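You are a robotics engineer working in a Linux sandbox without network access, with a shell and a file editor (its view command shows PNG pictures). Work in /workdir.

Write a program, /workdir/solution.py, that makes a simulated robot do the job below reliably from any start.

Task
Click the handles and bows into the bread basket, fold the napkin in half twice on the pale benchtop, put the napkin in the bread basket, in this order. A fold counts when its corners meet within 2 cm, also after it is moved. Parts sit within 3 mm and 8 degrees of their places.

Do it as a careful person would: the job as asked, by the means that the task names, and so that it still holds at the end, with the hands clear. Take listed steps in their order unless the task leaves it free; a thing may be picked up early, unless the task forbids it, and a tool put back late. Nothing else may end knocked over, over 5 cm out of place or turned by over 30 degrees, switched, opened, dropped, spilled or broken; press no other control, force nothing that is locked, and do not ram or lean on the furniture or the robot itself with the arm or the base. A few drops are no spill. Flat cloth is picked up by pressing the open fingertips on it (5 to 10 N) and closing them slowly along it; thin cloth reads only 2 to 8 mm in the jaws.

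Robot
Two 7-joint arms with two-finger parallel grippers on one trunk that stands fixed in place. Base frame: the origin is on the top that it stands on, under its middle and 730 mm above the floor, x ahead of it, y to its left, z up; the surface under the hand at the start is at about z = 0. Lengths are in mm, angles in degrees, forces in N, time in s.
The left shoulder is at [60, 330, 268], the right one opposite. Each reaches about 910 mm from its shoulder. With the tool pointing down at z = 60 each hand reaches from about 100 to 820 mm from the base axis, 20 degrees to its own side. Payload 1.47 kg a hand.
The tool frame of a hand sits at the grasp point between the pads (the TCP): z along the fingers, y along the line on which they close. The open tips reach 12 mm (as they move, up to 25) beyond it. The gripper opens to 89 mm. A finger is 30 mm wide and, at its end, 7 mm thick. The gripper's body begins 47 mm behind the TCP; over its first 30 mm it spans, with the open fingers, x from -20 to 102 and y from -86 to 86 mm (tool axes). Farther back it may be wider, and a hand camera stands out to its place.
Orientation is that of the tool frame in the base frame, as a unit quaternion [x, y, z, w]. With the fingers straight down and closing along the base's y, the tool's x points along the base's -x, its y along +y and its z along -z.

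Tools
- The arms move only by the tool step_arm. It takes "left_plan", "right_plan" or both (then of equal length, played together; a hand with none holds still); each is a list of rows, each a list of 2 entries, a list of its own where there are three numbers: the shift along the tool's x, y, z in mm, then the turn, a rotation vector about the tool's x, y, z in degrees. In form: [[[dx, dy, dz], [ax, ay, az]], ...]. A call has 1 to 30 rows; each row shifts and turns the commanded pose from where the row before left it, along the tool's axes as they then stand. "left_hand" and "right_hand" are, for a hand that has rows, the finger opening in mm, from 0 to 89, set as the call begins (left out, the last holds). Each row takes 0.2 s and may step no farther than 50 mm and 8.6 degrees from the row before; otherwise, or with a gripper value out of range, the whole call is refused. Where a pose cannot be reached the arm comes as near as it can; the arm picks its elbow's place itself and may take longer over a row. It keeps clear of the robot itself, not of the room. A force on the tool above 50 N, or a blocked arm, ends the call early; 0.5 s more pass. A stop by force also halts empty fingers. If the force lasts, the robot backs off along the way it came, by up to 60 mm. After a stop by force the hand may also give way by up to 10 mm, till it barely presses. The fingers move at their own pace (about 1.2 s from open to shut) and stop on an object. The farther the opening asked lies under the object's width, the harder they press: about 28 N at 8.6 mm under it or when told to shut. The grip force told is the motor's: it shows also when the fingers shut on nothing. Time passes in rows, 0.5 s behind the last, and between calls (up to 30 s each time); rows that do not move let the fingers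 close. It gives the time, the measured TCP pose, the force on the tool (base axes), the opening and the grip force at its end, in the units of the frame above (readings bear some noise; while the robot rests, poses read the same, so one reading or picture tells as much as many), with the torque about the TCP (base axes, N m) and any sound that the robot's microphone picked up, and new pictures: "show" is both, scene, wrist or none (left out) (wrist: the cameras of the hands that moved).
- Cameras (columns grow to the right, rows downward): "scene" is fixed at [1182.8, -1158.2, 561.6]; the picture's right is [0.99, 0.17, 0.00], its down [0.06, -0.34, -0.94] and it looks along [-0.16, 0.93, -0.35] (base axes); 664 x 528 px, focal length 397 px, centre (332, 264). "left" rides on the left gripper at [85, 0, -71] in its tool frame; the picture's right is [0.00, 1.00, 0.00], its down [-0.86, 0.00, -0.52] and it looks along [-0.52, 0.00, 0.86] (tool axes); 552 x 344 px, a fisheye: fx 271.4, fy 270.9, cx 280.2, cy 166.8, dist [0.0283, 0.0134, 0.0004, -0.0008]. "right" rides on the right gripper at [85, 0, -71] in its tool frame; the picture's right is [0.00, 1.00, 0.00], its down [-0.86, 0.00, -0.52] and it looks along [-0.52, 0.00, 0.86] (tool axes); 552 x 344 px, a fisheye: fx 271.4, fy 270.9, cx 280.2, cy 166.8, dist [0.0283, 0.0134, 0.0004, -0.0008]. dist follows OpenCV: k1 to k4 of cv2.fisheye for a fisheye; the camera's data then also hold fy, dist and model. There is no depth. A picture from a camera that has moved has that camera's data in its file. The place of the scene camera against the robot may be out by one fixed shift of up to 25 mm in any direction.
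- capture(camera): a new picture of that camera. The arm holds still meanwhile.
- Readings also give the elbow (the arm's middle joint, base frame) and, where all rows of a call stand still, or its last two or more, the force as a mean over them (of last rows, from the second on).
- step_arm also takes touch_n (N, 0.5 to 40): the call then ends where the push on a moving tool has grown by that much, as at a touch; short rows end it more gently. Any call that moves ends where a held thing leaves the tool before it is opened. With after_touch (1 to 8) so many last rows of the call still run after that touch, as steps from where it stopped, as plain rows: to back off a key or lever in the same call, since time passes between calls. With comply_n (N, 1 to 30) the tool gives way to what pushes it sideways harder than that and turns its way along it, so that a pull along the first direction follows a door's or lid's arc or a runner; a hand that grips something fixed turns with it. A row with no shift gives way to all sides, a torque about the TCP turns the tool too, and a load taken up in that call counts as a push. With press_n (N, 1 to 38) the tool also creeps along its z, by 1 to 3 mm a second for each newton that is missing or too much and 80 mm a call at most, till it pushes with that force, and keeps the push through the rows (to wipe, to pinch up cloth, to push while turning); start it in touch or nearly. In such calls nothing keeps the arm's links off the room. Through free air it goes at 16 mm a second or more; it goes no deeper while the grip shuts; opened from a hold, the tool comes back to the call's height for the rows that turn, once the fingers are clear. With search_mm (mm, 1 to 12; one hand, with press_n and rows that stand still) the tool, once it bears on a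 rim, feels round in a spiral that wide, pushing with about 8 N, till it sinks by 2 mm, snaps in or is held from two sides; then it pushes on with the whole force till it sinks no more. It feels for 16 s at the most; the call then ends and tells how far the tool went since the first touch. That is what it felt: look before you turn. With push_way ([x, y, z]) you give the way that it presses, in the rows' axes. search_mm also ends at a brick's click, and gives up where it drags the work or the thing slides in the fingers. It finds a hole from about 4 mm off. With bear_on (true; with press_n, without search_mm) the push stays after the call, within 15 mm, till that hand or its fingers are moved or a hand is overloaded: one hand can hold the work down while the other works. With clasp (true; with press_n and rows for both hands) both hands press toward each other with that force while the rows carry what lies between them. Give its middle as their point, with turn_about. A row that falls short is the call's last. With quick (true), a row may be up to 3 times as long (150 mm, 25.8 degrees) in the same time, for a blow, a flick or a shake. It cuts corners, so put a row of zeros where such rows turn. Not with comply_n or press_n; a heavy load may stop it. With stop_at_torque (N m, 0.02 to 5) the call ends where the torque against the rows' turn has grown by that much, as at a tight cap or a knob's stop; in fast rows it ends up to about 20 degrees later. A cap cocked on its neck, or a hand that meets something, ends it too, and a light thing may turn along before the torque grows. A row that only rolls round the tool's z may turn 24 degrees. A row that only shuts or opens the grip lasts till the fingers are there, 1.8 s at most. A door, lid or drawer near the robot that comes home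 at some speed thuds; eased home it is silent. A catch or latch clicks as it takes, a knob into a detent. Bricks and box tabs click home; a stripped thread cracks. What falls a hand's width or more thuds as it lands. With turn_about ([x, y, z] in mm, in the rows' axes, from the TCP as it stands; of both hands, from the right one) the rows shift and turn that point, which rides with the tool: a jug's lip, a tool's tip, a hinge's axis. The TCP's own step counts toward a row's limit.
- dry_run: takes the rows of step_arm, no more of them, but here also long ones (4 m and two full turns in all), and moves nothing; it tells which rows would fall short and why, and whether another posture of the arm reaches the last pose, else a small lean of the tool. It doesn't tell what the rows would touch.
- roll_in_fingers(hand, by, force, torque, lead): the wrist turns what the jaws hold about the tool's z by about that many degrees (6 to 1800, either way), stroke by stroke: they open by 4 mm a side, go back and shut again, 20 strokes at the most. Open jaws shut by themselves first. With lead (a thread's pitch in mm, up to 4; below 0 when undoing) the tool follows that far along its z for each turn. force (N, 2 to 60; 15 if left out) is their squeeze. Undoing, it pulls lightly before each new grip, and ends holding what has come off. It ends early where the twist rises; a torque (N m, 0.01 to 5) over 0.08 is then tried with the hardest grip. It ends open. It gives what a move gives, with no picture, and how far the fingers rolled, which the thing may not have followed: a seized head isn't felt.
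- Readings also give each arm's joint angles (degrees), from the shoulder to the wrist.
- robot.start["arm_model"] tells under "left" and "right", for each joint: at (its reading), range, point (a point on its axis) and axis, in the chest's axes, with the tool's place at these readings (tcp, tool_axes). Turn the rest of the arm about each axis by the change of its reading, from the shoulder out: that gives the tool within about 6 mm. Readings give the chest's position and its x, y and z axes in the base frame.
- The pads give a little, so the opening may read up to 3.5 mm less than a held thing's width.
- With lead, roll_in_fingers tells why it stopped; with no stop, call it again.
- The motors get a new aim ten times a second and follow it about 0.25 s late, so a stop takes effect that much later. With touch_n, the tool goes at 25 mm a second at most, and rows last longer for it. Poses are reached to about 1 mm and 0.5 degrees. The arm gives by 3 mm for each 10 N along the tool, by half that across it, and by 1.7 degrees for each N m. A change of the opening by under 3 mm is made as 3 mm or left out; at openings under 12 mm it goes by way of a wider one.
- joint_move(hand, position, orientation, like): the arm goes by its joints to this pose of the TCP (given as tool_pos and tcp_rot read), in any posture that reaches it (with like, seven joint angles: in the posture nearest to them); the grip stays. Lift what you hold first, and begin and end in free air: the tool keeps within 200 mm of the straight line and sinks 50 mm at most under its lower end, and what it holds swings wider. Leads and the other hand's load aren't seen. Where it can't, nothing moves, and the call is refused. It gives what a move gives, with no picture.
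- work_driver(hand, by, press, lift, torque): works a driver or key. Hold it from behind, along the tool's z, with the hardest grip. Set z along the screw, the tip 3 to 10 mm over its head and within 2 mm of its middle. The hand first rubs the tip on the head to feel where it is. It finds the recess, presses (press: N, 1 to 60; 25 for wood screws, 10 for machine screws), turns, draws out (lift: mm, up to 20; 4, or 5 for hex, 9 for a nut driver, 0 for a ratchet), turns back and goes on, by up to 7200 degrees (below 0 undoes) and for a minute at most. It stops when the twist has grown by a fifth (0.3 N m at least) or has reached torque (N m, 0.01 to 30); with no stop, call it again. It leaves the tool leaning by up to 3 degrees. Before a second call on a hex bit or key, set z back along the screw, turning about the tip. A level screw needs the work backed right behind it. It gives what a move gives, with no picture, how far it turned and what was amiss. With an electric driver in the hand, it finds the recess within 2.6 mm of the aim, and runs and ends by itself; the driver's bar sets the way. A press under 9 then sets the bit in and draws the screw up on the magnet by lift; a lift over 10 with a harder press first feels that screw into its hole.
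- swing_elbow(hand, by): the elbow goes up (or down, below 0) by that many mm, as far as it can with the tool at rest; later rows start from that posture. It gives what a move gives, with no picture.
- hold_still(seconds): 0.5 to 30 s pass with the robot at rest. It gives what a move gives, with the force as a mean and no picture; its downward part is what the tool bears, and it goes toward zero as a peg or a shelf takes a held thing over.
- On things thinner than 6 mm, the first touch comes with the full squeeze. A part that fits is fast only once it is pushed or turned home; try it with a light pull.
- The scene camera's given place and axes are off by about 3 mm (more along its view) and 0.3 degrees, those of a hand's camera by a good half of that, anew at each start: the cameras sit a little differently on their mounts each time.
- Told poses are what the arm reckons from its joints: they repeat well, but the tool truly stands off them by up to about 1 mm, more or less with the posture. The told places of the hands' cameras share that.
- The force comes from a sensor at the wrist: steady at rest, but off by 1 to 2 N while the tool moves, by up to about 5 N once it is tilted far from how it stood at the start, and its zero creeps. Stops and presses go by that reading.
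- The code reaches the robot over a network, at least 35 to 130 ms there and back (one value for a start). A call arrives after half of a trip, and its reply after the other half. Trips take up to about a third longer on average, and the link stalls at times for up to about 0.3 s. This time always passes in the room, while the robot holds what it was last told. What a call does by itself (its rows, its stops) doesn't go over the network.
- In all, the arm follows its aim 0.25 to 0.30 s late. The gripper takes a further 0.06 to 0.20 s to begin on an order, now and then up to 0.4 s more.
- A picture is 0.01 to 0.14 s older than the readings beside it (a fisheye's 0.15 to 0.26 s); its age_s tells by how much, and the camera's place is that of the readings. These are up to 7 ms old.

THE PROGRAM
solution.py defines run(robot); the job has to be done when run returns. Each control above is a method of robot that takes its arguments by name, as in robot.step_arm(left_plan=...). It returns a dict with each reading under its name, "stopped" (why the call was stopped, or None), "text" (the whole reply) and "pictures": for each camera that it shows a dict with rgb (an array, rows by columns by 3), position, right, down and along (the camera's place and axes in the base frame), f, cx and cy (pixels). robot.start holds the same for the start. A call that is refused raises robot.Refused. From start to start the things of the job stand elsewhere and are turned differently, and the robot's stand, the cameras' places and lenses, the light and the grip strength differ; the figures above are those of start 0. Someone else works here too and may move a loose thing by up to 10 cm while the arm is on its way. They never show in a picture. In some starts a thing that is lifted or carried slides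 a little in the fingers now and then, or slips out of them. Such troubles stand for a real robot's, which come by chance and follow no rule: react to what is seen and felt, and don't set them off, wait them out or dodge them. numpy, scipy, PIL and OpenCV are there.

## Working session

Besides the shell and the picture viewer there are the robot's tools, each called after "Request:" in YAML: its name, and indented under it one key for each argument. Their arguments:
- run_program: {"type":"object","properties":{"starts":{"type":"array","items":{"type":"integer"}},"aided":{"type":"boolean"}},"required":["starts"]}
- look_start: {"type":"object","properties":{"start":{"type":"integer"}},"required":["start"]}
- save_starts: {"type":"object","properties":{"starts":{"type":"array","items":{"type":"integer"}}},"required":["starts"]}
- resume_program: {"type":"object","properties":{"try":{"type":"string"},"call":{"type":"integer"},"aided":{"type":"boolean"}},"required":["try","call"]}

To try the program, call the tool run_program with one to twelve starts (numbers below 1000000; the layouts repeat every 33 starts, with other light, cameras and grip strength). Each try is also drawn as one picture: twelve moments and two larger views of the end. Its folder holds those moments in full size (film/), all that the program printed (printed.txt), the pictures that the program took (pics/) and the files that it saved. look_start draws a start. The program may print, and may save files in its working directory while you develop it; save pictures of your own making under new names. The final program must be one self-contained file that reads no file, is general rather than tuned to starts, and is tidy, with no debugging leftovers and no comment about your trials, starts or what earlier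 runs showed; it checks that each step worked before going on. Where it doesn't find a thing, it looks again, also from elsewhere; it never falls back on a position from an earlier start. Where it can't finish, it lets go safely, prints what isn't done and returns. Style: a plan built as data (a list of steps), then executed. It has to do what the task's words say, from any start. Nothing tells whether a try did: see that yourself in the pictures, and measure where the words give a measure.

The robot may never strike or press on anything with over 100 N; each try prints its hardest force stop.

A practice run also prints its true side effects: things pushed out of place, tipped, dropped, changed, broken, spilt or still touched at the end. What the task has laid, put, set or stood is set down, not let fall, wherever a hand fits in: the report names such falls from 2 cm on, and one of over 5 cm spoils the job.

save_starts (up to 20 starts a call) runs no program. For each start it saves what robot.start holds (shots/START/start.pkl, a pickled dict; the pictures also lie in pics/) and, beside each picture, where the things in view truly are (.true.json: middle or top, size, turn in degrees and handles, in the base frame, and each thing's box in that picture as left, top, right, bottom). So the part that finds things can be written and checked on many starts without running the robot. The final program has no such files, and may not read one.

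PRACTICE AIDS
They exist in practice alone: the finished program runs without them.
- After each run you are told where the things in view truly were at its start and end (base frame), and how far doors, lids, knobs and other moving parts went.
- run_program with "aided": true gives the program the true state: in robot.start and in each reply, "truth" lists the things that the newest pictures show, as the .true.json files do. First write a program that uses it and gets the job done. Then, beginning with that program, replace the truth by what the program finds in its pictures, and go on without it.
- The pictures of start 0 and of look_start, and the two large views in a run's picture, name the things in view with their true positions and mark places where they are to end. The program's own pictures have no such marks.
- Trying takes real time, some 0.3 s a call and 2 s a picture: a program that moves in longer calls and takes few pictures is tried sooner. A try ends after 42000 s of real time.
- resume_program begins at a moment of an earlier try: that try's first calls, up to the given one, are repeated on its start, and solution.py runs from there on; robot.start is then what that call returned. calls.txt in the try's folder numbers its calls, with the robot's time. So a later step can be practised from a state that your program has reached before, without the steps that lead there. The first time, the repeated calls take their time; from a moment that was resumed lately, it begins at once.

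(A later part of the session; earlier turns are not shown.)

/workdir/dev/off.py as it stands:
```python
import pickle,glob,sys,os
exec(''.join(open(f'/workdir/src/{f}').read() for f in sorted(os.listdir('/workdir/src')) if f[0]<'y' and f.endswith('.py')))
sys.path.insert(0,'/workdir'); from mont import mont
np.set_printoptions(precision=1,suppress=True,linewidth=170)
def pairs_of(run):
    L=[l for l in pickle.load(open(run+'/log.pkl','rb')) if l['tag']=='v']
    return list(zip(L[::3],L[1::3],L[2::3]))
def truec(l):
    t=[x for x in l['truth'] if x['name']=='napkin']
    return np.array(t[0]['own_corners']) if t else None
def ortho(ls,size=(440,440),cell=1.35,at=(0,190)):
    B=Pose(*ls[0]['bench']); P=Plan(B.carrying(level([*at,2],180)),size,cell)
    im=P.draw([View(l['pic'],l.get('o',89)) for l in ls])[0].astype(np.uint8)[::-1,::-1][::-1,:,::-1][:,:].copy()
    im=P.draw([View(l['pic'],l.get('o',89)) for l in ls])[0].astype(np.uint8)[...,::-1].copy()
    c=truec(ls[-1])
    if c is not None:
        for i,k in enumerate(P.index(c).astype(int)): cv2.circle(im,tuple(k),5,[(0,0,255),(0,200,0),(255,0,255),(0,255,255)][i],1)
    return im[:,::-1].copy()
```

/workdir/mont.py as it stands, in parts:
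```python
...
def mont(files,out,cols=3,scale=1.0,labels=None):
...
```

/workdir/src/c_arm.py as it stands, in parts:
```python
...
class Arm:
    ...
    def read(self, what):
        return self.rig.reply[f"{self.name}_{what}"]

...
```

Request:
run_program:
  starts: [2,14,17,13]
  aided: true

```text
start 2: the program ran to its end; ended at 133 s after 67 calls; force stops 0; side effects: none; picture: runs/034_start2/film.png
truly, at the start (base frame, mm): rope handle middle [731.0, -373.0, 44.0], turned 126.0 degrees; rope handle middle [701.0, -332.0, 44.0], turned 126.0 degrees; twine bow middle [543.0, -222.0, 19.0], turned 71.0 degrees; twine bow middle [664.0, -223.0, 25.0], turned 126.0 degrees; twine bow middle [607.0, -160.0, 11.0], turned -169.0 degrees; napkin middle [341.0, -247.0, 12.0], its own corners [[486.0, -210.0, 1.0], [415.0, -236.0, 1.0], [180.0, -270.0, 1.0], [381.0, -323.0, 1.0]], 30% lying open; pale benchtop top [276.0, -247.0, 0.0], turned 135.0 degrees; bread basket top [187.0, 103.0, 5.0], turned 135.0 degrees; bread basket middle [187.0, 103.0, 23.0], turned 135.0 degrees; handle board middle [666.0, -284.0, 11.0], turned 126.0 degrees
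truly, at the end (base frame, mm): rope handle middle [731.0, -373.0, 44.0], turned 126.0 degrees; rope handle middle [701.0, -332.0, 44.0], turned 126.0 degrees; twine bow middle [543.0, -222.0, 19.0], turned 71.0 degrees; twine bow middle [664.0, -223.0, 25.0], turned 126.0 degrees; twine bow middle [607.0, -160.0, 11.0], turned -169.0 degrees; napkin middle [421.0, -97.0, 2.0], its own corners [[265.0, -47.0, 15.0], [419.0, 110.0, 2.0], [642.0, -100.0, 3.0], [457.0, -273.0, 5.0]], 85% lying open; pale benchtop top [276.0, -247.0, 0.0], turned 135.0 degrees; bread basket top [187.0, 103.0, 5.0], turned 135.0 degrees; lantern foot middle [389.0, -764.0, 83.0], turned 135.0 degrees; bread basket middle [187.0, 103.0, 23.0], turned 135.0 degrees; handle board middle [666.0, -284.0, 11.0], turned 126.0 degrees; wound flower pot middle [283.0, -658.0, 38.0], turned 135.0 degrees; dyed twine ball middle [431.0, -891.0, 34.0], turned -5.0 degrees

start 14: the program ran to its end; ended at 78 s after 61 calls; force stops 0; side effects: none; picture: runs/034_start14/film.png
truly, at the start (base frame, mm): rope handle middle [344.0, -665.0, 44.0], turned 103.0 degrees; rope handle middle [332.0, -616.0, 44.0], turned 103.0 degrees; twine bow middle [238.0, -565.0, 14.0], turned -91.0 degrees; twine bow middle [249.0, -427.0, 10.0], turned -38.0 degrees; twine bow middle [326.0, -433.0, 19.0], turned 169.0 degrees; napkin middle [72.0, -180.0, 13.0], its own corners [[213.0, -233.0, 9.0], [148.0, -230.0, 1.0], [-28.0, -67.0, 1.0], [51.0, -247.0, 1.0]], 30% lying open; pale benchtop top [70.0, -220.0, 0.0], turned 90.0 degrees; bread basket top [255.0, 90.0, 5.0], turned 90.0 degrees; bread basket middle [255.0, 90.0, 23.0], turned 90.0 degrees; lantern foot middle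 [-215.0, -665.0, 83.0], turned 90.0 degrees; handle board middle [319.0, -558.0, 11.0], turned 103.0 degrees
truly, at the end (base frame, mm): rope handle middle [344.0, -665.0, 44.0], turned 103.0 degrees; rope handle middle [332.0, -616.0, 44.0], turned 103.0 degrees; twine bow middle [238.0, -565.0, 14.0], turned -91.0 degrees; twine bow middle [249.0, -427.0, 10.0], turned -38.0 degrees; twine bow middle [326.0, -433.0, 19.0], turned 169.0 degrees; napkin middle [72.0, -180.0, 13.0], its own corners [[213.0, -233.0, 9.0], [148.0, -230.0, 1.0], [-28.0, -67.0, 1.0], [51.0, -247.0, 1.0]], 30% lying open; pale benchtop top [70.0, -220.0, 0.0], turned 90.0 degrees; bread basket top [255.0, 90.0, 5.0], turned 90.0 degrees; handle board middle [319.0, -558.0, 11.0], turned 103.0 degrees; wound flower pot middle [-215.0, -515.0, 38.0], turned 90.0 degrees

start 17: the program ran to its end; ended at 280 s after 131 calls; force stops 0; side effects: none; picture: runs/034_start17/film.png
truly, at the start (base frame, mm): rope handle middle [399.0, -200.0, 44.0], turned 99.0 degrees; rope handle middle [392.0, -151.0, 44.0], turned 99.0 degrees; twine bow middle [305.0, 10.0, 19.0], turned 176.0 degrees; twine bow middle [409.0, -37.0, 25.0], turned 99.0 degrees; twine bow middle [418.0, 35.0, 19.0], turned 180.0 degrees; napkin middle [253.0, 190.0, 14.0], its own corners [[396.0, 155.0, 1.0], [322.0, 159.0, 1.0], [102.0, 259.0, 1.0], [259.0, 126.0, 1.0]], 31% lying open; pale benchtop top [120.0, 230.0, 0.0], turned 90.0 degrees; bread basket top [305.0, 540.0, 5.0], turned 90.0 degrees; bread basket middle [305.0, 540.0, 23.0], turned 90.0 degrees; handle board middle [382.0, -92.0, 11.0], turned 99.0 degrees
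truly, at the end (base frame, mm): rope handle middle [399.0, -200.0, 44.0], turned 99.0 degrees; rope handle middle [392.0, -151.0, 44.0], turned 99.0 degrees; twine bow middle [305.0, 10.0, 19.0], turned 176.0 degrees; twine bow middle [409.0, -37.0, 25.0], turned 99.0 degrees; twine bow middle [418.0, 35.0, 19.0], turned 180.0 degrees; napkin middle [313.0, 210.0, 4.0], its own corners [[222.0, 352.0, 2.0], [453.0, 366.0, 1.0], [436.0, 79.0, 26.0], [266.0, 77.0, 1.0]], 75% lying open; pale benchtop top [120.0, 230.0, 0.0], turned 90.0 degrees; bread basket top [305.0, 540.0, 5.0], turned 90.0 degrees; handle board middle [382.0, -92.0, 11.0], turned 99.0 degrees; dyed twine ball middle [-105.0, 795.0, 31.0], turned -50.0 degrees

start 13: the program ran to its end; ended at 253 s after 115 calls; force stops 0; side effects: none; picture: runs/034_start13/film.png
truly, at the start (base frame, mm): rope handle middle [762.0, -318.0, 44.0], turned 160.0 degrees; rope handle middle [714.0, -302.0, 44.0], turned 160.0 degrees; twine bow middle [643.0, -343.0, 18.0], turned 46.0 degrees; twine bow middle [622.0, -232.0, 25.0], turned 160.0 degrees; twine bow middle [538.0, -259.0, 20.0], turned -121.0 degrees; napkin middle [331.0, -230.0, 14.0], its own corners [[470.0, -168.0, 1.0], [417.0, -215.0, 1.0], [173.0, -256.0, 1.0], [355.0, -283.0, 1.0]], 26% lying open; pale benchtop top [276.0, -247.0, 0.0], turned 135.0 degrees; bread basket top [187.0, 103.0, 5.0], turned 135.0 degrees; bread basket middle [187.0, 103.0, 23.0], turned 135.0 degrees
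truly, at the end (base frame, mm): rope handle middle [762.0, -318.0, 44.0], turned 160.0 degrees; rope handle middle [714.0, -302.0, 44.0], turned 160.0 degrees; twine bow middle [643.0, -343.0, 18.0], turned 46.0 degrees; twine bow middle [622.0, -232.0, 25.0], turned 160.0 degrees; twine bow middle [538.0, -259.0, 20.0], turned -121.0 degrees; napkin middle [441.0, -109.0, 2.0], its own corners [[656.0, -115.0, 4.0], [443.0, 86.0, 12.0], [255.0, -74.0, 4.0], [432.0, -255.0, 13.0]], 87% lying open; pale benchtop top [276.0, -247.0, 0.0], turned 135.0 degrees; lantern foot middle [389.0, -764.0, 83.0], turned 135.0 degrees; bread basket middle [187.0, 103.0, 23.0], turned 135.0 degrees; handle board middle [658.0, -282.0, 11.0], turned 160.0 degrees; wound flower pot middle [283.0, -657.0, 38.0], turned 135.0 degrees; dyed twine ball middle [432.0, -891.0, 34.0], turned -5.0 degrees
```

```bash
cd /workdir; for d in runs/034_*; do echo $d; cut -c1-170 $d/log.txt | sed 's/ sides.*//'; done
```

```text
runs/034_start13
  NAP t12 [[-81, 207, 1], [-77, 278, 1], [66, 479, 1], [-81, 370, 1]] 0.26 top 40.0
   seen [('c2:3', 0.99), ('c0:3', 0.96), ('c3:6', 0.96), ('c0:63', 0.93)]
   pair c2:33 c3:24 inf
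   pair c0:26 c3:24 7.3
   pair c2:33 c0:33 inf
   approach failed
   take [('l', 'c0:41', [-41.0, 206.0])] [2.7]
  NAP t55 [[100, 36, 1], [66, 88, 1], [5, 333, 1], [-16, 150, 1]] 0.26 top 35.0
   seen [('c2:5', 0.98), ('c3:6', 0.97), ('c0:4', 0.95)]
   pair c2:34 c3:25 5.2
   pair c3:23 c0:26 0.9
   pair c2:34 c0:48 3.2
   take [('l', 'c0:26', [110.0, 60.0]), ('r', 'c3:23', [-9.0, 173.0])] [1.9, 2.4]
  NAP t120 [[156, 273, 1], [115, 188, 1], [-76, 49, 3], [-135, 265, 2]] 0.56 top 33.0
   seen [('c2:4', 0.96), ('c3:26', 0.91), ('c1:17', 0.93)]
   pair c2:25 c3:20 2.5
   pair c3:8 c1:25 1.0
   pair c2:25 c3:20 2.8
   take [('l', 'c1:25', [109.0, 212.0]), ('r', 'c3:8', [-127.0, 266.0])] [2.4, 2.4]
  NAP t185 [[91, 255, 1], [154, 284, 9], [41, 113, 5], [-140, 305, 14]] 0.42 top 38.0
   seen [('c2:5', 0.98), ('c3:8', 0.9), ('c1:44', 0.95)]
   pair c2:27 c1:23 inf
   pair c3:24 c1:14 inf
   pair c2:26 c3:27 1.9
   take [('l', 'c2:26', [45.0, 138.0]), ('r', 'c3:27', [-114.0, 309.0])] [2.4, 1.9]
  NAP t253 [[-175, 38, 4], [117, 46, 12], [137, 293, 4], [-116, 295, 13]] 0.87 top 23.0
   seen [('c2:22', 0.97), ('c0:7', 0.96)]
runs/034_start14
  NAP t10 [[-13, 257, 9], [-10, 322, 1], [153, 498, 1], [-27, 419, 1]] 0.3 top 42.0
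   seen [('c2:2', 0.99), ('c0:2', 0.96), ('c3:3', 0.97)]
   pair c2:31 c3:26 inf
   pair c0:30 c3:26 inf
   setback joint_move was refused: it found no way there; nothing moved
  NAP t28 [[-13, 257, 9], [-10, 322, 1], [153, 498, 1], [-27, 419, 1]] 0.3 top 42.0
   seen [('c2:3', 0.98), ('c3:4', 0.96)]
   pair c2:27 c3:28 inf
   setback joint_move was refused: it found no way there; nothing moved
  NAP t44 [[-13, 257, 9], [-10, 322, 1], [153, 498, 1], [-27, 419, 1]] 0.3 top 42.0
   seen [('c2:1', 0.99), ('c3:3', 0.97), ('c2:103', 0.91)]
   pair c2:30 c3:28 inf
   pair c3:28 c2:88 inf
   setback joint_move was refused: it found no way there; nothing moved
  NAP t62 [[-13, 257, 9], [-10, 322, 1], [153, 498, 1], [-27, 419, 1]] 0.3 top 42.0
   seen [('c2:1', 0.99), ('c3:3', 0.97)]
   pair c2:29 c3:29 inf
   setback joint_move was refused: it found no way there; nothing moved
  NAP t78 [[-13, 257, 9], [-10, 322, 1], [153, 498, 1], [-27, 419, 1]] 0.3 top 42.0
   seen [('c2:1', 0.98), ('c3:1', 0.97), ('c2:103', 0.91)]
runs/034_start17
  NAP t12 [[-75, 124, 1], [-71, 198, 1], [29, 418, 1], [-104, 261, 1]] 0.31 top 44.0
   seen [('c2:4', 0.98), ('c0:3', 0.97), ('c3:2', 0.94)]
   pair c2:27 c3:29 inf
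   pair c0:32 c3:30 3.9
   pair c2:27 c0:60 inf
   approach failed
   take [('l', 'c0:32', [-53.0, 148.0])] [8.7]
  NAP t57 [[143, 28, 1], [63, 67, 1], [-46, 291, 1], [-19, 80, 1]] 0.31 top 36.0
   seen [('c2:2', 0.98), ('c3:2', 0.98), ('c0:66', 0.96), ('c0:13', 0.94)]
   pair c2:28 c3:31 3.2
   pair c2:28 c0:45 inf
   pair c2:28 c0:27 2.9
   take [('l', 'c3:31', [-6.0, 108.0]), ('r', 'c2:28', [-50.0, 263.0])] [2.4, 2.4]
  NAP t131 [[184, 249, 2], [-35, 66, 6], [-104, 296, 1], [104, 280, 5]] 0.54 top 45.0
   seen [('c1:1', 0.97), ('c3:78', 0.95), ('c0:4', 0.94)]
   pair c1:30 c0:26 inf
   pair c3:58 c0:26 inf
   pair c1:30 c2:26 3.2
   take [('l', 'c1:30', [-14.0, 87.0]), ('r', 'c2:26', [-79.0, 304.0])]    !! step_arm 166.4 stopped in row 2 (right hand): the held thing left the tool; the commanded po
[2.4, 3.6]
  NAP t208 [[138, 64, 6], [160, 293, 5], [-121, 269, 27], [-78, 93, 1]] 0.69 top 33.0
   seen [('c3:41', 0.96), ('c0:4', 0.95), ('c1:24', 0.91)]
   pair c3:16 c1:29 inf
   pair c0:31 c1:29 inf
   pair c3:29 c0:30 2.7
   take [('l', 'c0:30', [121.0, 89.0]), ('r', 'c3:29', [-100.0, 112.0])] [7.2, 1.5]
  NAP t280 [[122, 298, 2], [136, 67, 1], [-151, 84, 26], [-153, 254, 1]] 0.75 top 29.0
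   seen [('c1:4', 0.97), ('c0:39', 0.94)]
runs/034_start2
  NAP t21 [[-122, 225, 1], [-91, 294, 1], [52, 484, 1], [-128, 379, 1]] 0.3 top 45.0
   seen [('c2:4', 0.99), ('c3:3', 0.98), ('c0:2', 0.96), ('c0:78', 0.92)]
   pair c2:32 c3:27 inf
   pair c3:28 c0:30 6.1
   pair c2:32 c1:57 inf
   approach failed
   take [('l', 'c0:57', [-65.0, 231.0])] [2.2]
  NAP t65 [[100, 16, 1], [66, 78, 1], [-11, 319, 1], [-47, 116, 1]] 0.3 top 34.0
   seen [('c2:5', 0.99), ('c3:2', 0.98), ('c0:3', 0.97)]
   pair c2:29 c3:28 inf
   pair c3:28 c0:29 0.6
   pair c0:29 c2:78 1.6
   take [('l', 'c0:29', [108.0, 44.0]), ('r', 'c3:28', [-38.0, 143.0])] [1.9, 1.9]
  NAP t133 [[149, 266, 15], [151, 46, 2], [-155, 37, 3], [-146, 290, 5]] 0.85 top 24.0
   seen [('c2:2', 0.98), ('c3:31', 0.94), ('c1:7', 0.93)]
READY
```

```bash
cd /workdir && cat > /tmp/a.py <<'E'
exec(open('/workdir/dev/off.py').read())
ims=[];labs=[]
for r in sys.argv[1:]:
    r,*k=r.split(':'); P=pairs_of('/workdir/runs/'+r)
    P=[p for p,n in zip(P,P[1:]+[None]) if n is None or n[0]['t']-p[-1]['t']>10]
    for i,p in enumerate(P):
        if not k or str(i) in k[0]: ims.append(ortho(p)); labs.append(f'{r[4:]} t{p[-1]["t"]:.0f}')
mont(ims,'/tmp/m.png',4,1,labs)
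E
python3 /tmp/a.py 034_start13:1234 034_start17:1234 034_start2:12
```

```text
(no output)
```

View /tmp/m.png

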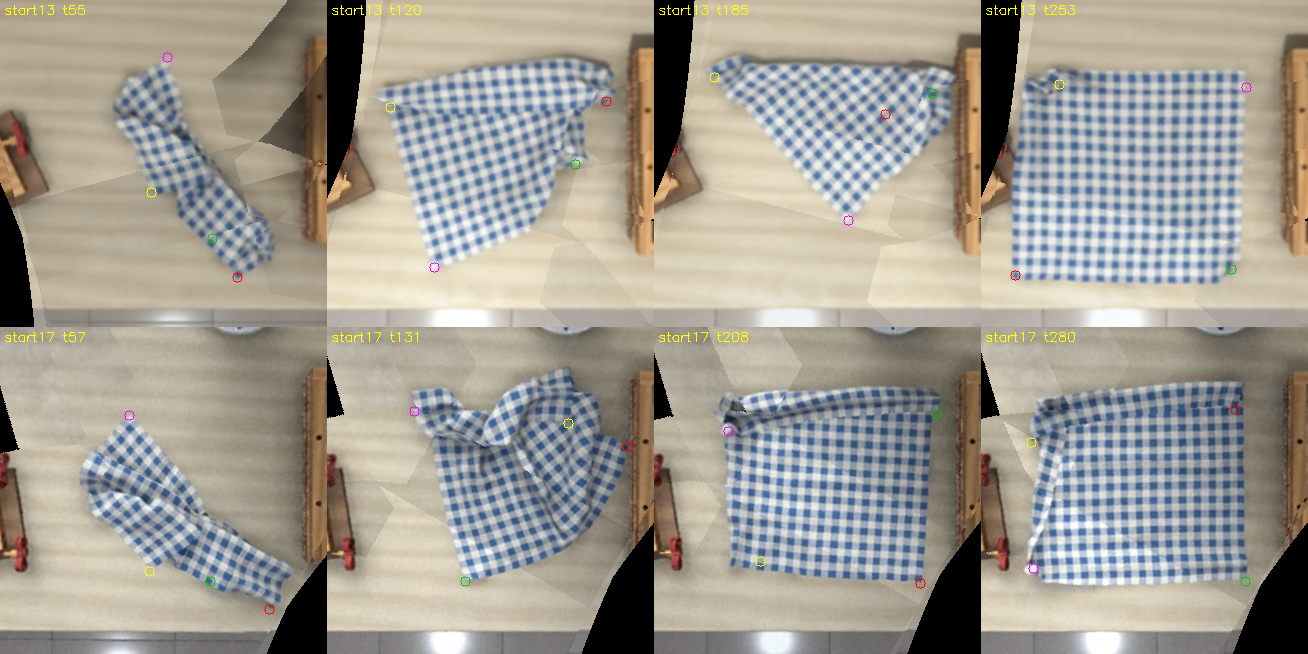

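```bash
cd /workdir && ls && ls src dev && wc -l src/*.py && cat src/a_head.py src/b_geom.py
```

```text
__pycache__
cam.py
dev
last.sh
lp.sh
mk.sh
mont.py
pics
pio.py
runs
shots
solution.py
src
start0
tab.py
v
dev:
c1.py
c2.py
c3.py
cl.py
dbg.py
e1.py
e2.py
e3.py
e4.py
e5.py
e6.py
f1.py
f2.py
f3.py
f4.py
f5.py
g1.py
kin.py
lib0.py
m1.py
m2.py
m3.py
off.py
ts.py

src:
a_head.py
b_geom.py
c_arm.py
d_view.py
e_napsee.py
m_napkin.py
   12 src/a_head.py
   82 src/b_geom.py
  311 src/c_arm.py
   98 src/d_view.py
   80 src/e_napsee.py
  264 src/m_napkin.py
  847 total
"""Clicks the handles and bows into the bread basket, folds the napkin twice and lays it in.

Lengths are in mm, angles in degrees, forces in N; places are in the robot's base frame.
"""
import itertools
from typing import NamedTuple

import cv2
import numpy as np
from scipy import ndimage, optimize
from scipy.spatial.transform import Rotation

# ---------------------------------------------------------------- geometry

UP = np.array([0.0, 0.0, 1.0])


class Setback(Exception):
    """A try at a step went wrong; the step may be tried again."""


def unit(v):
    v = np.asarray(v, float)
    return v / (np.linalg.norm(v, axis=-1, keepdims=True) + 1e-12)


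def norm(v):
    return np.linalg.norm(v, axis=-1)


def way(yaw):
    """The level unit vector of a heading."""
    return np.array([np.cos(np.radians(yaw)), np.sin(np.radians(yaw)), 0.0])


def heading(v):
    return float(np.degrees(np.arctan2(v[1], v[0])))


def wrap(angle, period=360.0):
    return (angle + period / 2) % period - period / 2


def at_height(p, z):
    return np.array([p[0], p[1], z], float)


def apart(a, b):
    """The level distance between points."""
    return norm(np.asarray(a)[..., :2] - np.asarray(b)[..., :2])


def turn(vector):
    """The matrix of a rotation vector in degrees."""
    return cv2.Rodrigues(np.radians(np.asarray(vector, float)))[0]


def turn_of(matrix):
    return Rotation.from_matrix(matrix).as_rotvec(degrees=True)


def pointing(yaw, lean=0.0):
    """Tool axes with the fingers down, the camera looking toward yaw and the tips leaning that way."""
    return turn([0, 0, yaw]) @ turn([0, 180 - lean, 0])


class Pose(NamedTuple):
    p: np.ndarray
    R: np.ndarray

    def shifted(self, by):
        return Pose(self.p + by, self.R)

    def lifted_to(self, z):
        return Pose(at_height(self.p, z), self.R)

    def to_base(self, points):
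        return self.p + np.asarray(points, float) @ self.R.T

    def to_own(self, points):
        return (np.asarray(points, float) - self.p) @ self.R

    def carrying(self, other):
        """The pose, in the base frame, of what has the pose other in this frame."""
        return Pose(self.to_base(other.p), self.R @ other.R)

    def inverse(self):
        return Pose(-self.p @ self.R, self.R.T)


def level(p, yaw):
    return Pose(np.asarray(p, float), turn([0, 0, yaw]))
```

```bash
cd /workdir && cat src/c_arm.py
```

```text
# ---------------------------------------------------------------- arms

STILL = [[0, 0, 0], [0, 0, 0]]
WIDE = 89                 # the full opening
WRIST = 247               # from the TCP back to the wrist's last bend
TRAVEL_Z = 190            # height of the TCP above which nothing on the bench is in the way
LOW_TRAVEL_Z = 150        # the same where the arm can't get that high
BENCH_DEPTH = 800
WALL_GAP = 90             # what joints keep from the wall behind the bench
PARK_YAW = {"left": -15, "right": 200}      # from the bench's length
POST = np.array([[0, 0, 30, 55], [0, 0, 100, 55]] + [[-0.27 * z, 0, 100 + z, 45] for z in range(75, 500, 75)])
HAND = np.array([[0, 0, -100, 30], [0, 45, -65, 22], [0, -45, -65, 22], [85, 0, -75, 20], [0, 0, 0, 25]])


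def between(*poses):
    """The poses with others put in between, so that no step is long."""
    steps = [poses[0]]
    for a, b in zip(poses, poses[1:]):
        spin = turn_of(a.R.T @ b.R)
        count = int(max(norm(b.p - a.p) / 130, norm(spin) / 50)) + 1
        steps += [Pose(a.p + (b.p - a.p) * i / count, a.R @ turn(spin * i / count)) for i in range(1, count)] + [b]
    return steps


def gap(balls, others):
    """The least room between two sets of balls, given as rows of x, y, z and radius."""
    return (norm(balls[:, None, :3] - others[:, :3]) - balls[:, None, 3] - others[:, 3]).min()


def tip_depth(opening):
    """How far the fingertips reach beyond the TCP."""
    return float(np.interp(opening, [0, 15, 30, 45, 55, 70, 89], [24.6, 25.4, 25, 23.7, 22.1, 18.9, 12.6]))


def hand_points(opening):
    """Points on the hand's outside in the tool frame, from the fingertips back to the camera."""
    half, tip = opening / 2, tip_depth(opening)
    outline = [(15, half + 7, tip), (15, half + 8, tip - 12), (15, half + 15, tip - 28), (15, half + 22, tip - 44),
               (15, half + 32, tip - 58), (20, 56 + opening / 3, -47), (20, 25, -47), (20, 56 + opening / 3, -80)]
    fingers = [(x * a, y * b, z) for x, y, z in outline for a in (-1, 0, 1) for b in (-1, 1)]
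    return np.array(fingers + [(x, y, z) for x in (45, 65, 85, 102) for y in (-22, 0, 22) for z in (-47, -90)])


class Box(NamedTuple):
    pose: Pose
    half: tuple

    def distance(self, points):
        beyond = np.abs(self.pose.to_own(points)) - self.half
        return norm(np.maximum(beyond, 0)) + np.minimum(beyond.max(-1), 0)


def room(pose, opening, boxes):
    """How far the hand keeps from some boxes."""
    points = pose.to_base(hand_points(opening))
    return min((box.distance(points).min() for box in boxes), default=np.inf)


class Arm:
    """The readings and the kinematics of one arm."""

    def __init__(self, rig, name, model, chest):
        self.rig, self.name, self.parked = rig, name, False
        self.rest, self.limits = np.radians(model["at"]), np.radians(model["range"])
        self.points, self.axes = chest.to_base(model["point"]), unit(model["axis"]) @ chest.R.T
        self.tool = chest.carrying(Pose(model["tcp"], Rotation.from_matrix(np.transpose(model["tool_axes"])).as_matrix()))
        self.base, self.sense = at_height(self.points[0], 0), np.sign(self.axes[0, 2])

    def read(self, what):
        return self.rig.reply[f"{self.name}_{what}"]

    @property
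    def pose(self):
        return Pose(np.array(self.read("tool_pos")), Rotation.from_quat(self.read("tcp_rot")).as_matrix())

    @property
    def opening(self):
        return self.read("opening")

    @property
    def force(self):
        return np.array(self.rig.reply.get(f"{self.name}_mean force") or self.read("ft_force"))

    def chain(self, q):
        """The tool's pose and the joints' points and axes at these joint angles (radians)."""
        R, t, points, axes = np.eye(3), np.zeros(3), np.empty((7, 3)), np.empty((7, 3))
        for i, vector in enumerate(self.axes * (q - self.rest)[:, None]):
            points[i], axes[i] = R @ self.points[i] + t, R @ self.axes[i]
            R = R @ cv2.Rodrigues(vector)[0]
            t = points[i] - R @ self.points[i]
        return Pose(t, R).carrying(self.tool), points, axes

    def balls(self, q):
        """Balls that stand for the arm, from its foot to its hand."""
        tool, points, _ = self.chain(q)
        shoulder, elbow, wrist = points[1], points[3], points[4]
        centres = [self.base + 40 * UP, self.base + 150 * UP, shoulder, (shoulder + elbow) / 2, elbow,
                   (2 * elbow + wrist) / 3, (elbow + 2 * wrist) / 3, wrist, points[6], *tool.to_base(HAND[:, :3])]
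        return np.c_[centres, [78, 78, 100, 125, 110, 55, 55, 55, 55, *HAND[:, 3]]]

    def solve(self, pose, q):
        """The joint angles that lead from q to a pose; None where it is out of reach that way."""
        low, high = self.limits[:, 0] + 0.1, self.limits[:, 1] - 0.1
        low[3] = 0.6
        for _ in range(20):
            tool, points, axes = self.chain(q)
            error = np.r_[pose.p - tool.p, 200 * cv2.Rodrigues(pose.R @ tool.R.T)[0].ravel()]
            if np.abs(error).max() < 1:
                return q
            ease = np.array([1, 1, 0.3, 1, 1, 1, 1])
            for _ in range(2):
                J = np.vstack([np.cross(axes, tool.p - points).T, 200 * axes.T]) * ease
                step = ease * (J.T @ np.linalg.solve(J @ J.T + 100 * np.eye(6), error))
                ease = ease * ~((q <= low) & (step < 0) | (q >= high) & (step > 0))
            q = np.clip(q + step / max(1, np.abs(step).max() / 0.6), low, high)
        return None

    def seeds(self, pose):
        """Rough postures for a pose, elbow up: the wrist as usual and, close by, turned over."""
        wrist = pose.p - WRIST * pose.R[:, 2] - self.base
        roll = heading(wrist) - heading(pose.R[:, 1]) - 90
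        yield np.radians([self.sense * heading(wrist), 5, 0, 105, 0, 65, self.sense * wrap(roll)])
        for side in (1, -1) if norm(wrist[:2]) < 300 else ():
            yield np.radians([self.sense * heading(wrist), -20, 0, 150, 160 * side, -50,
                              self.sense * wrap(roll + 180) + 15 * side])

    def posture(self, *poses):
        """The strain of going through these poses in the easiest posture, and the joint angles at each."""
        best = np.inf, None
        for q in self.seeds(poses[0]):
            path, stops = [], []
            for pose in between(*poses):
                q = self.solve(pose, q)
                if q is None or not self.rig.is_clear(self, q):
                    break
                path.append(q)
                stops += [q] * any(pose is given for given in poses)
            else:
                d = np.abs(np.degrees(path))
                strain = (((d[:, 3] - 100) / 52) ** 4 + (d[:, 2] / 50) ** 2 + (d[:, 4] / 100) ** 2
                          + (np.maximum(0, 35 - d[:, 5]) / 15) ** 2 + (d[:, 6] / 135) ** 4).max()
                if strain < best[0]:
                    best = strain, stops
        return best

    def strain(self, *poses):
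        return self.posture(*poses)[0]

    def above(self, *poses):
        """The pose in free air from which the hand comes down to these poses."""
        first = poses[0]
        over = first.lifted_to(max(first.p[2], TRAVEL_Z))
        return over if np.isfinite(self.strain(over, *poses)) else first.lifted_to(max(first.p[2], LOW_TRAVEL_Z))

    def easiest(self, p, yaw):
        """The pose at a place with the tips leant outward or inward as far as eases the arm."""
        across = np.cross(unit(at_height(p, 0) - self.base), UP)
        poses = {lean: Pose(p, turn(lean * across) @ pointing(yaw)) for lean in (0, 14, 28, 42, -14, -28)}
        return poses[min(poses, key=lambda lean: self.strain(poses[lean]) + (lean / 25) ** 2)]


class Rig:
    """Moves the two arms and keeps the newest readings."""

    def __init__(self, robot):
        self.robot, self.reply, self.bench = robot, robot.start, None
        chest = Pose(np.array(robot.start["chest position"]), np.transpose(robot.start["chest axes"]))
        self.arms = [Arm(self, name, robot.start["arm_model"][name], chest) for name in ("left", "right")]

    def other(self, arm):
        return self.arms[1 - self.arms.index(arm)]

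    def call(self, control, **args):
        try:
            self.reply = getattr(self.robot, control)(**args)
        except self.robot.Refused as refusal:
            raise Setback(f"{control} was refused: {refusal}") from None
        return self.reply

    def is_clear(self, arm, q):
        """Whether a posture keeps off the wall, the arms' feet and the post between them."""
        balls = arm.balls(q)
        if self.bench is not None and self.bench.to_own(balls[4:, :3])[:, 1].max() > BENCH_DEPTH - WALL_GAP:
            return False
        foot = balls[:3] + np.r_[self.other(arm).base - arm.base, 0]
        return gap(balls[4:], np.vstack([POST, foot])) > 0 and gap(balls[7:], balls[:3] - [0, 0, 0, 10]) > 0

    def strain(self, paths):
        """The strain of taking one arm or both along their poses, in step."""
        total, shapes = 0, []
        for arm, poses in paths.items():
            strain, stops = arm.posture(*poses)
            if stops is None:
                return np.inf
            total += strain
            shapes.append([arm.balls(q) for q in stops])
        least = min(map(gap, *shapes)) if len(shapes) == 2 else np.inf
        return total + (max(0, 25 - least) / 20) ** 2 if least > -15 else np.inf

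    def rows(self, paths, stride, swing):
        """The rows that take each arm along its poses, all arms in step."""
        plans = {arm: [] for arm in paths}
        now = {arm: arm.pose for arm in paths}
        for goals in zip(*paths.values()):
            legs = {arm: (goal.p - now[arm].p, turn_of(now[arm].R.T @ goal.R)) for arm, goal in zip(paths, goals)}
            count = max(int(max(norm(shift) / stride, norm(spin) / swing)) + 1 for shift, spin in legs.values())
            for (arm, (shift, spin)), goal in zip(legs.items(), goals):
                for i in range(count):
                    own = shift @ now[arm].R @ turn(spin * i / count)
                    plans[arm].append([(own / count).tolist(), (spin / count).tolist()])
                now[arm] = goal
        return plans

    def play(self, plans, opening=None, **options):
        """Runs rows; tells why they were stopped, if they were."""
        for first in range(0, max(map(len, plans.values())), 30):
            args = {f"{arm.name}_plan": rows[first:first + 30] for arm, rows in plans.items()}
            if opening is not None:
                args.update({f"{arm.name}_hand": float(opening) for arm in plans})
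            for arm in plans:
                arm.parked = False
            if self.call("step_arm", **args, **options)["stopped"]:
                break
        return self.reply["stopped"]

    def glide_all(self, paths, stride=35, swing=8, **options):
        plans = self.rows(paths, stride, swing)
        return self.play({arm: rows + [STILL] for arm, rows in plans.items()}, **options)

    def glide(self, arm, *poses, **options):
        return self.glide_all({arm: poses}, **options)

    def reach(self, arm, *poses, **options):
        """Glides through free air and makes sure that the tool arrives."""
        stopped = self.glide(arm, *poses, **options)
        if not stopped and norm(arm.pose.p - poses[-1].p) > 1.2:
            stopped = self.glide(arm, poses[-1])
        if stopped or norm(arm.pose.p - poses[-1].p) > 5:
            raise Setback(f"the {arm.name} hand did not get to its place: {stopped or 'out of reach'}")

    def wait(self, arm, rows=1, **options):
        return self.play({arm: [STILL] * rows}, **options)

    def can_glide(self, paths):
        plans = self.rows(paths, 4000, 360)
        text = self.robot.dry_run(**{f"{arm.name}_plan": rows for arm, rows in plans.items()})["text"]
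        return "fall short" not in text

    def rise(self, arm):
        """Takes the hand straight up, clear of all that stands on the bench."""
        if arm.pose.p[2] < LOW_TRAVEL_Z - 5:
            self.glide(arm, arm.above(arm.pose))

    def swing_to(self, arm, pose, *onward):
        """Goes by the joints to a pose in free air, in a posture that suits the onward poses too."""
        stops = arm.posture(pose, *onward)[1]
        if stops is None:
            raise Setback(f"the {arm.name} hand can't reach {pose.p.round()}")
        self.rise(arm)
        arm.parked = False
        self.call("joint_move", hand=arm.name, position=pose.p.tolist(),
                  orientation=Rotation.from_matrix(pose.R).as_quat().tolist(), like=np.degrees(stops[0]).tolist())
        if self.reply["stopped"] or norm(arm.pose.p - pose.p) > 10:
            raise Setback(f"the {arm.name} arm was held up: {self.reply['stopped']}")

    def park(self, arm):
        """Swings the arm out along the bench, away from the work."""
        if not arm.parked:
            yaw = heading(self.bench.R[:, 0]) + PARK_YAW[arm.name]
            self.swing_to(arm, Pose(arm.base + 590 * way(yaw) + 280 * UP, pointing(yaw + 180)))
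            arm.parked = True

    def travel(self, arm, *poses, alone=True):
        """Brings the hand over the first of some poses, at a height where it touches nothing."""
        if alone:
            self.park(self.other(arm))
        self.swing_to(arm, arm.above(*poses), *poses)

    def travel_all(self, paths):
        """Brings one hand or both over the first of their poses."""
        waiting = sorted(paths, key=lambda arm: arm.parked)
        self.travel(waiting[0], *paths[waiting[0]])
        for arm in waiting[1:]:
            self.travel(arm, *paths[arm], alone=False)

    def see(self, arm):
        return View(self.robot.capture(camera=arm.name)["pictures"][arm.name], arm.opening)

    def look(self, target, distance, shifts=(0,), arms=None, yaws=range(0, 360, 30), slants=(0, 15, 30)):
        """Views of a target from the easiest pose, with the camera shifted sideways by each of some amounts."""
        options = []
        for arm, yaw, slant in itertools.product(arms or self.arms, yaws, slants):
            R = pointing(yaw, slant - SIGHT)
            eye = target + distance * (np.cos(np.radians(slant)) * UP - np.sin(np.radians(slant)) * way(yaw))
            poses = [Pose(eye - R @ CAMERA_AT + shift * R[:, 1], R) for shift in shifts]
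            moving = 0.3 * (arm.parked and not self.other(arm).parked) + norm(turn_of(arm.pose.R.T @ R)) / 600
            options.append((arm.strain(*poses) + abs(slant - slants[0]) / 25 + moving, arm, poses))
        for cost, arm, poses in sorted(options, key=lambda option: option[0])[:6]:
            if np.isfinite(cost):
                try:
                    self.travel(arm, *poses)
                    views = []
                    for pose in poses:
                        self.reach(arm, pose, opening=0)
                        views.append(self.see(arm))
                    return views
                except Setback:
                    continue
        raise Setback(f"no hand can look at {target.round()}")
```

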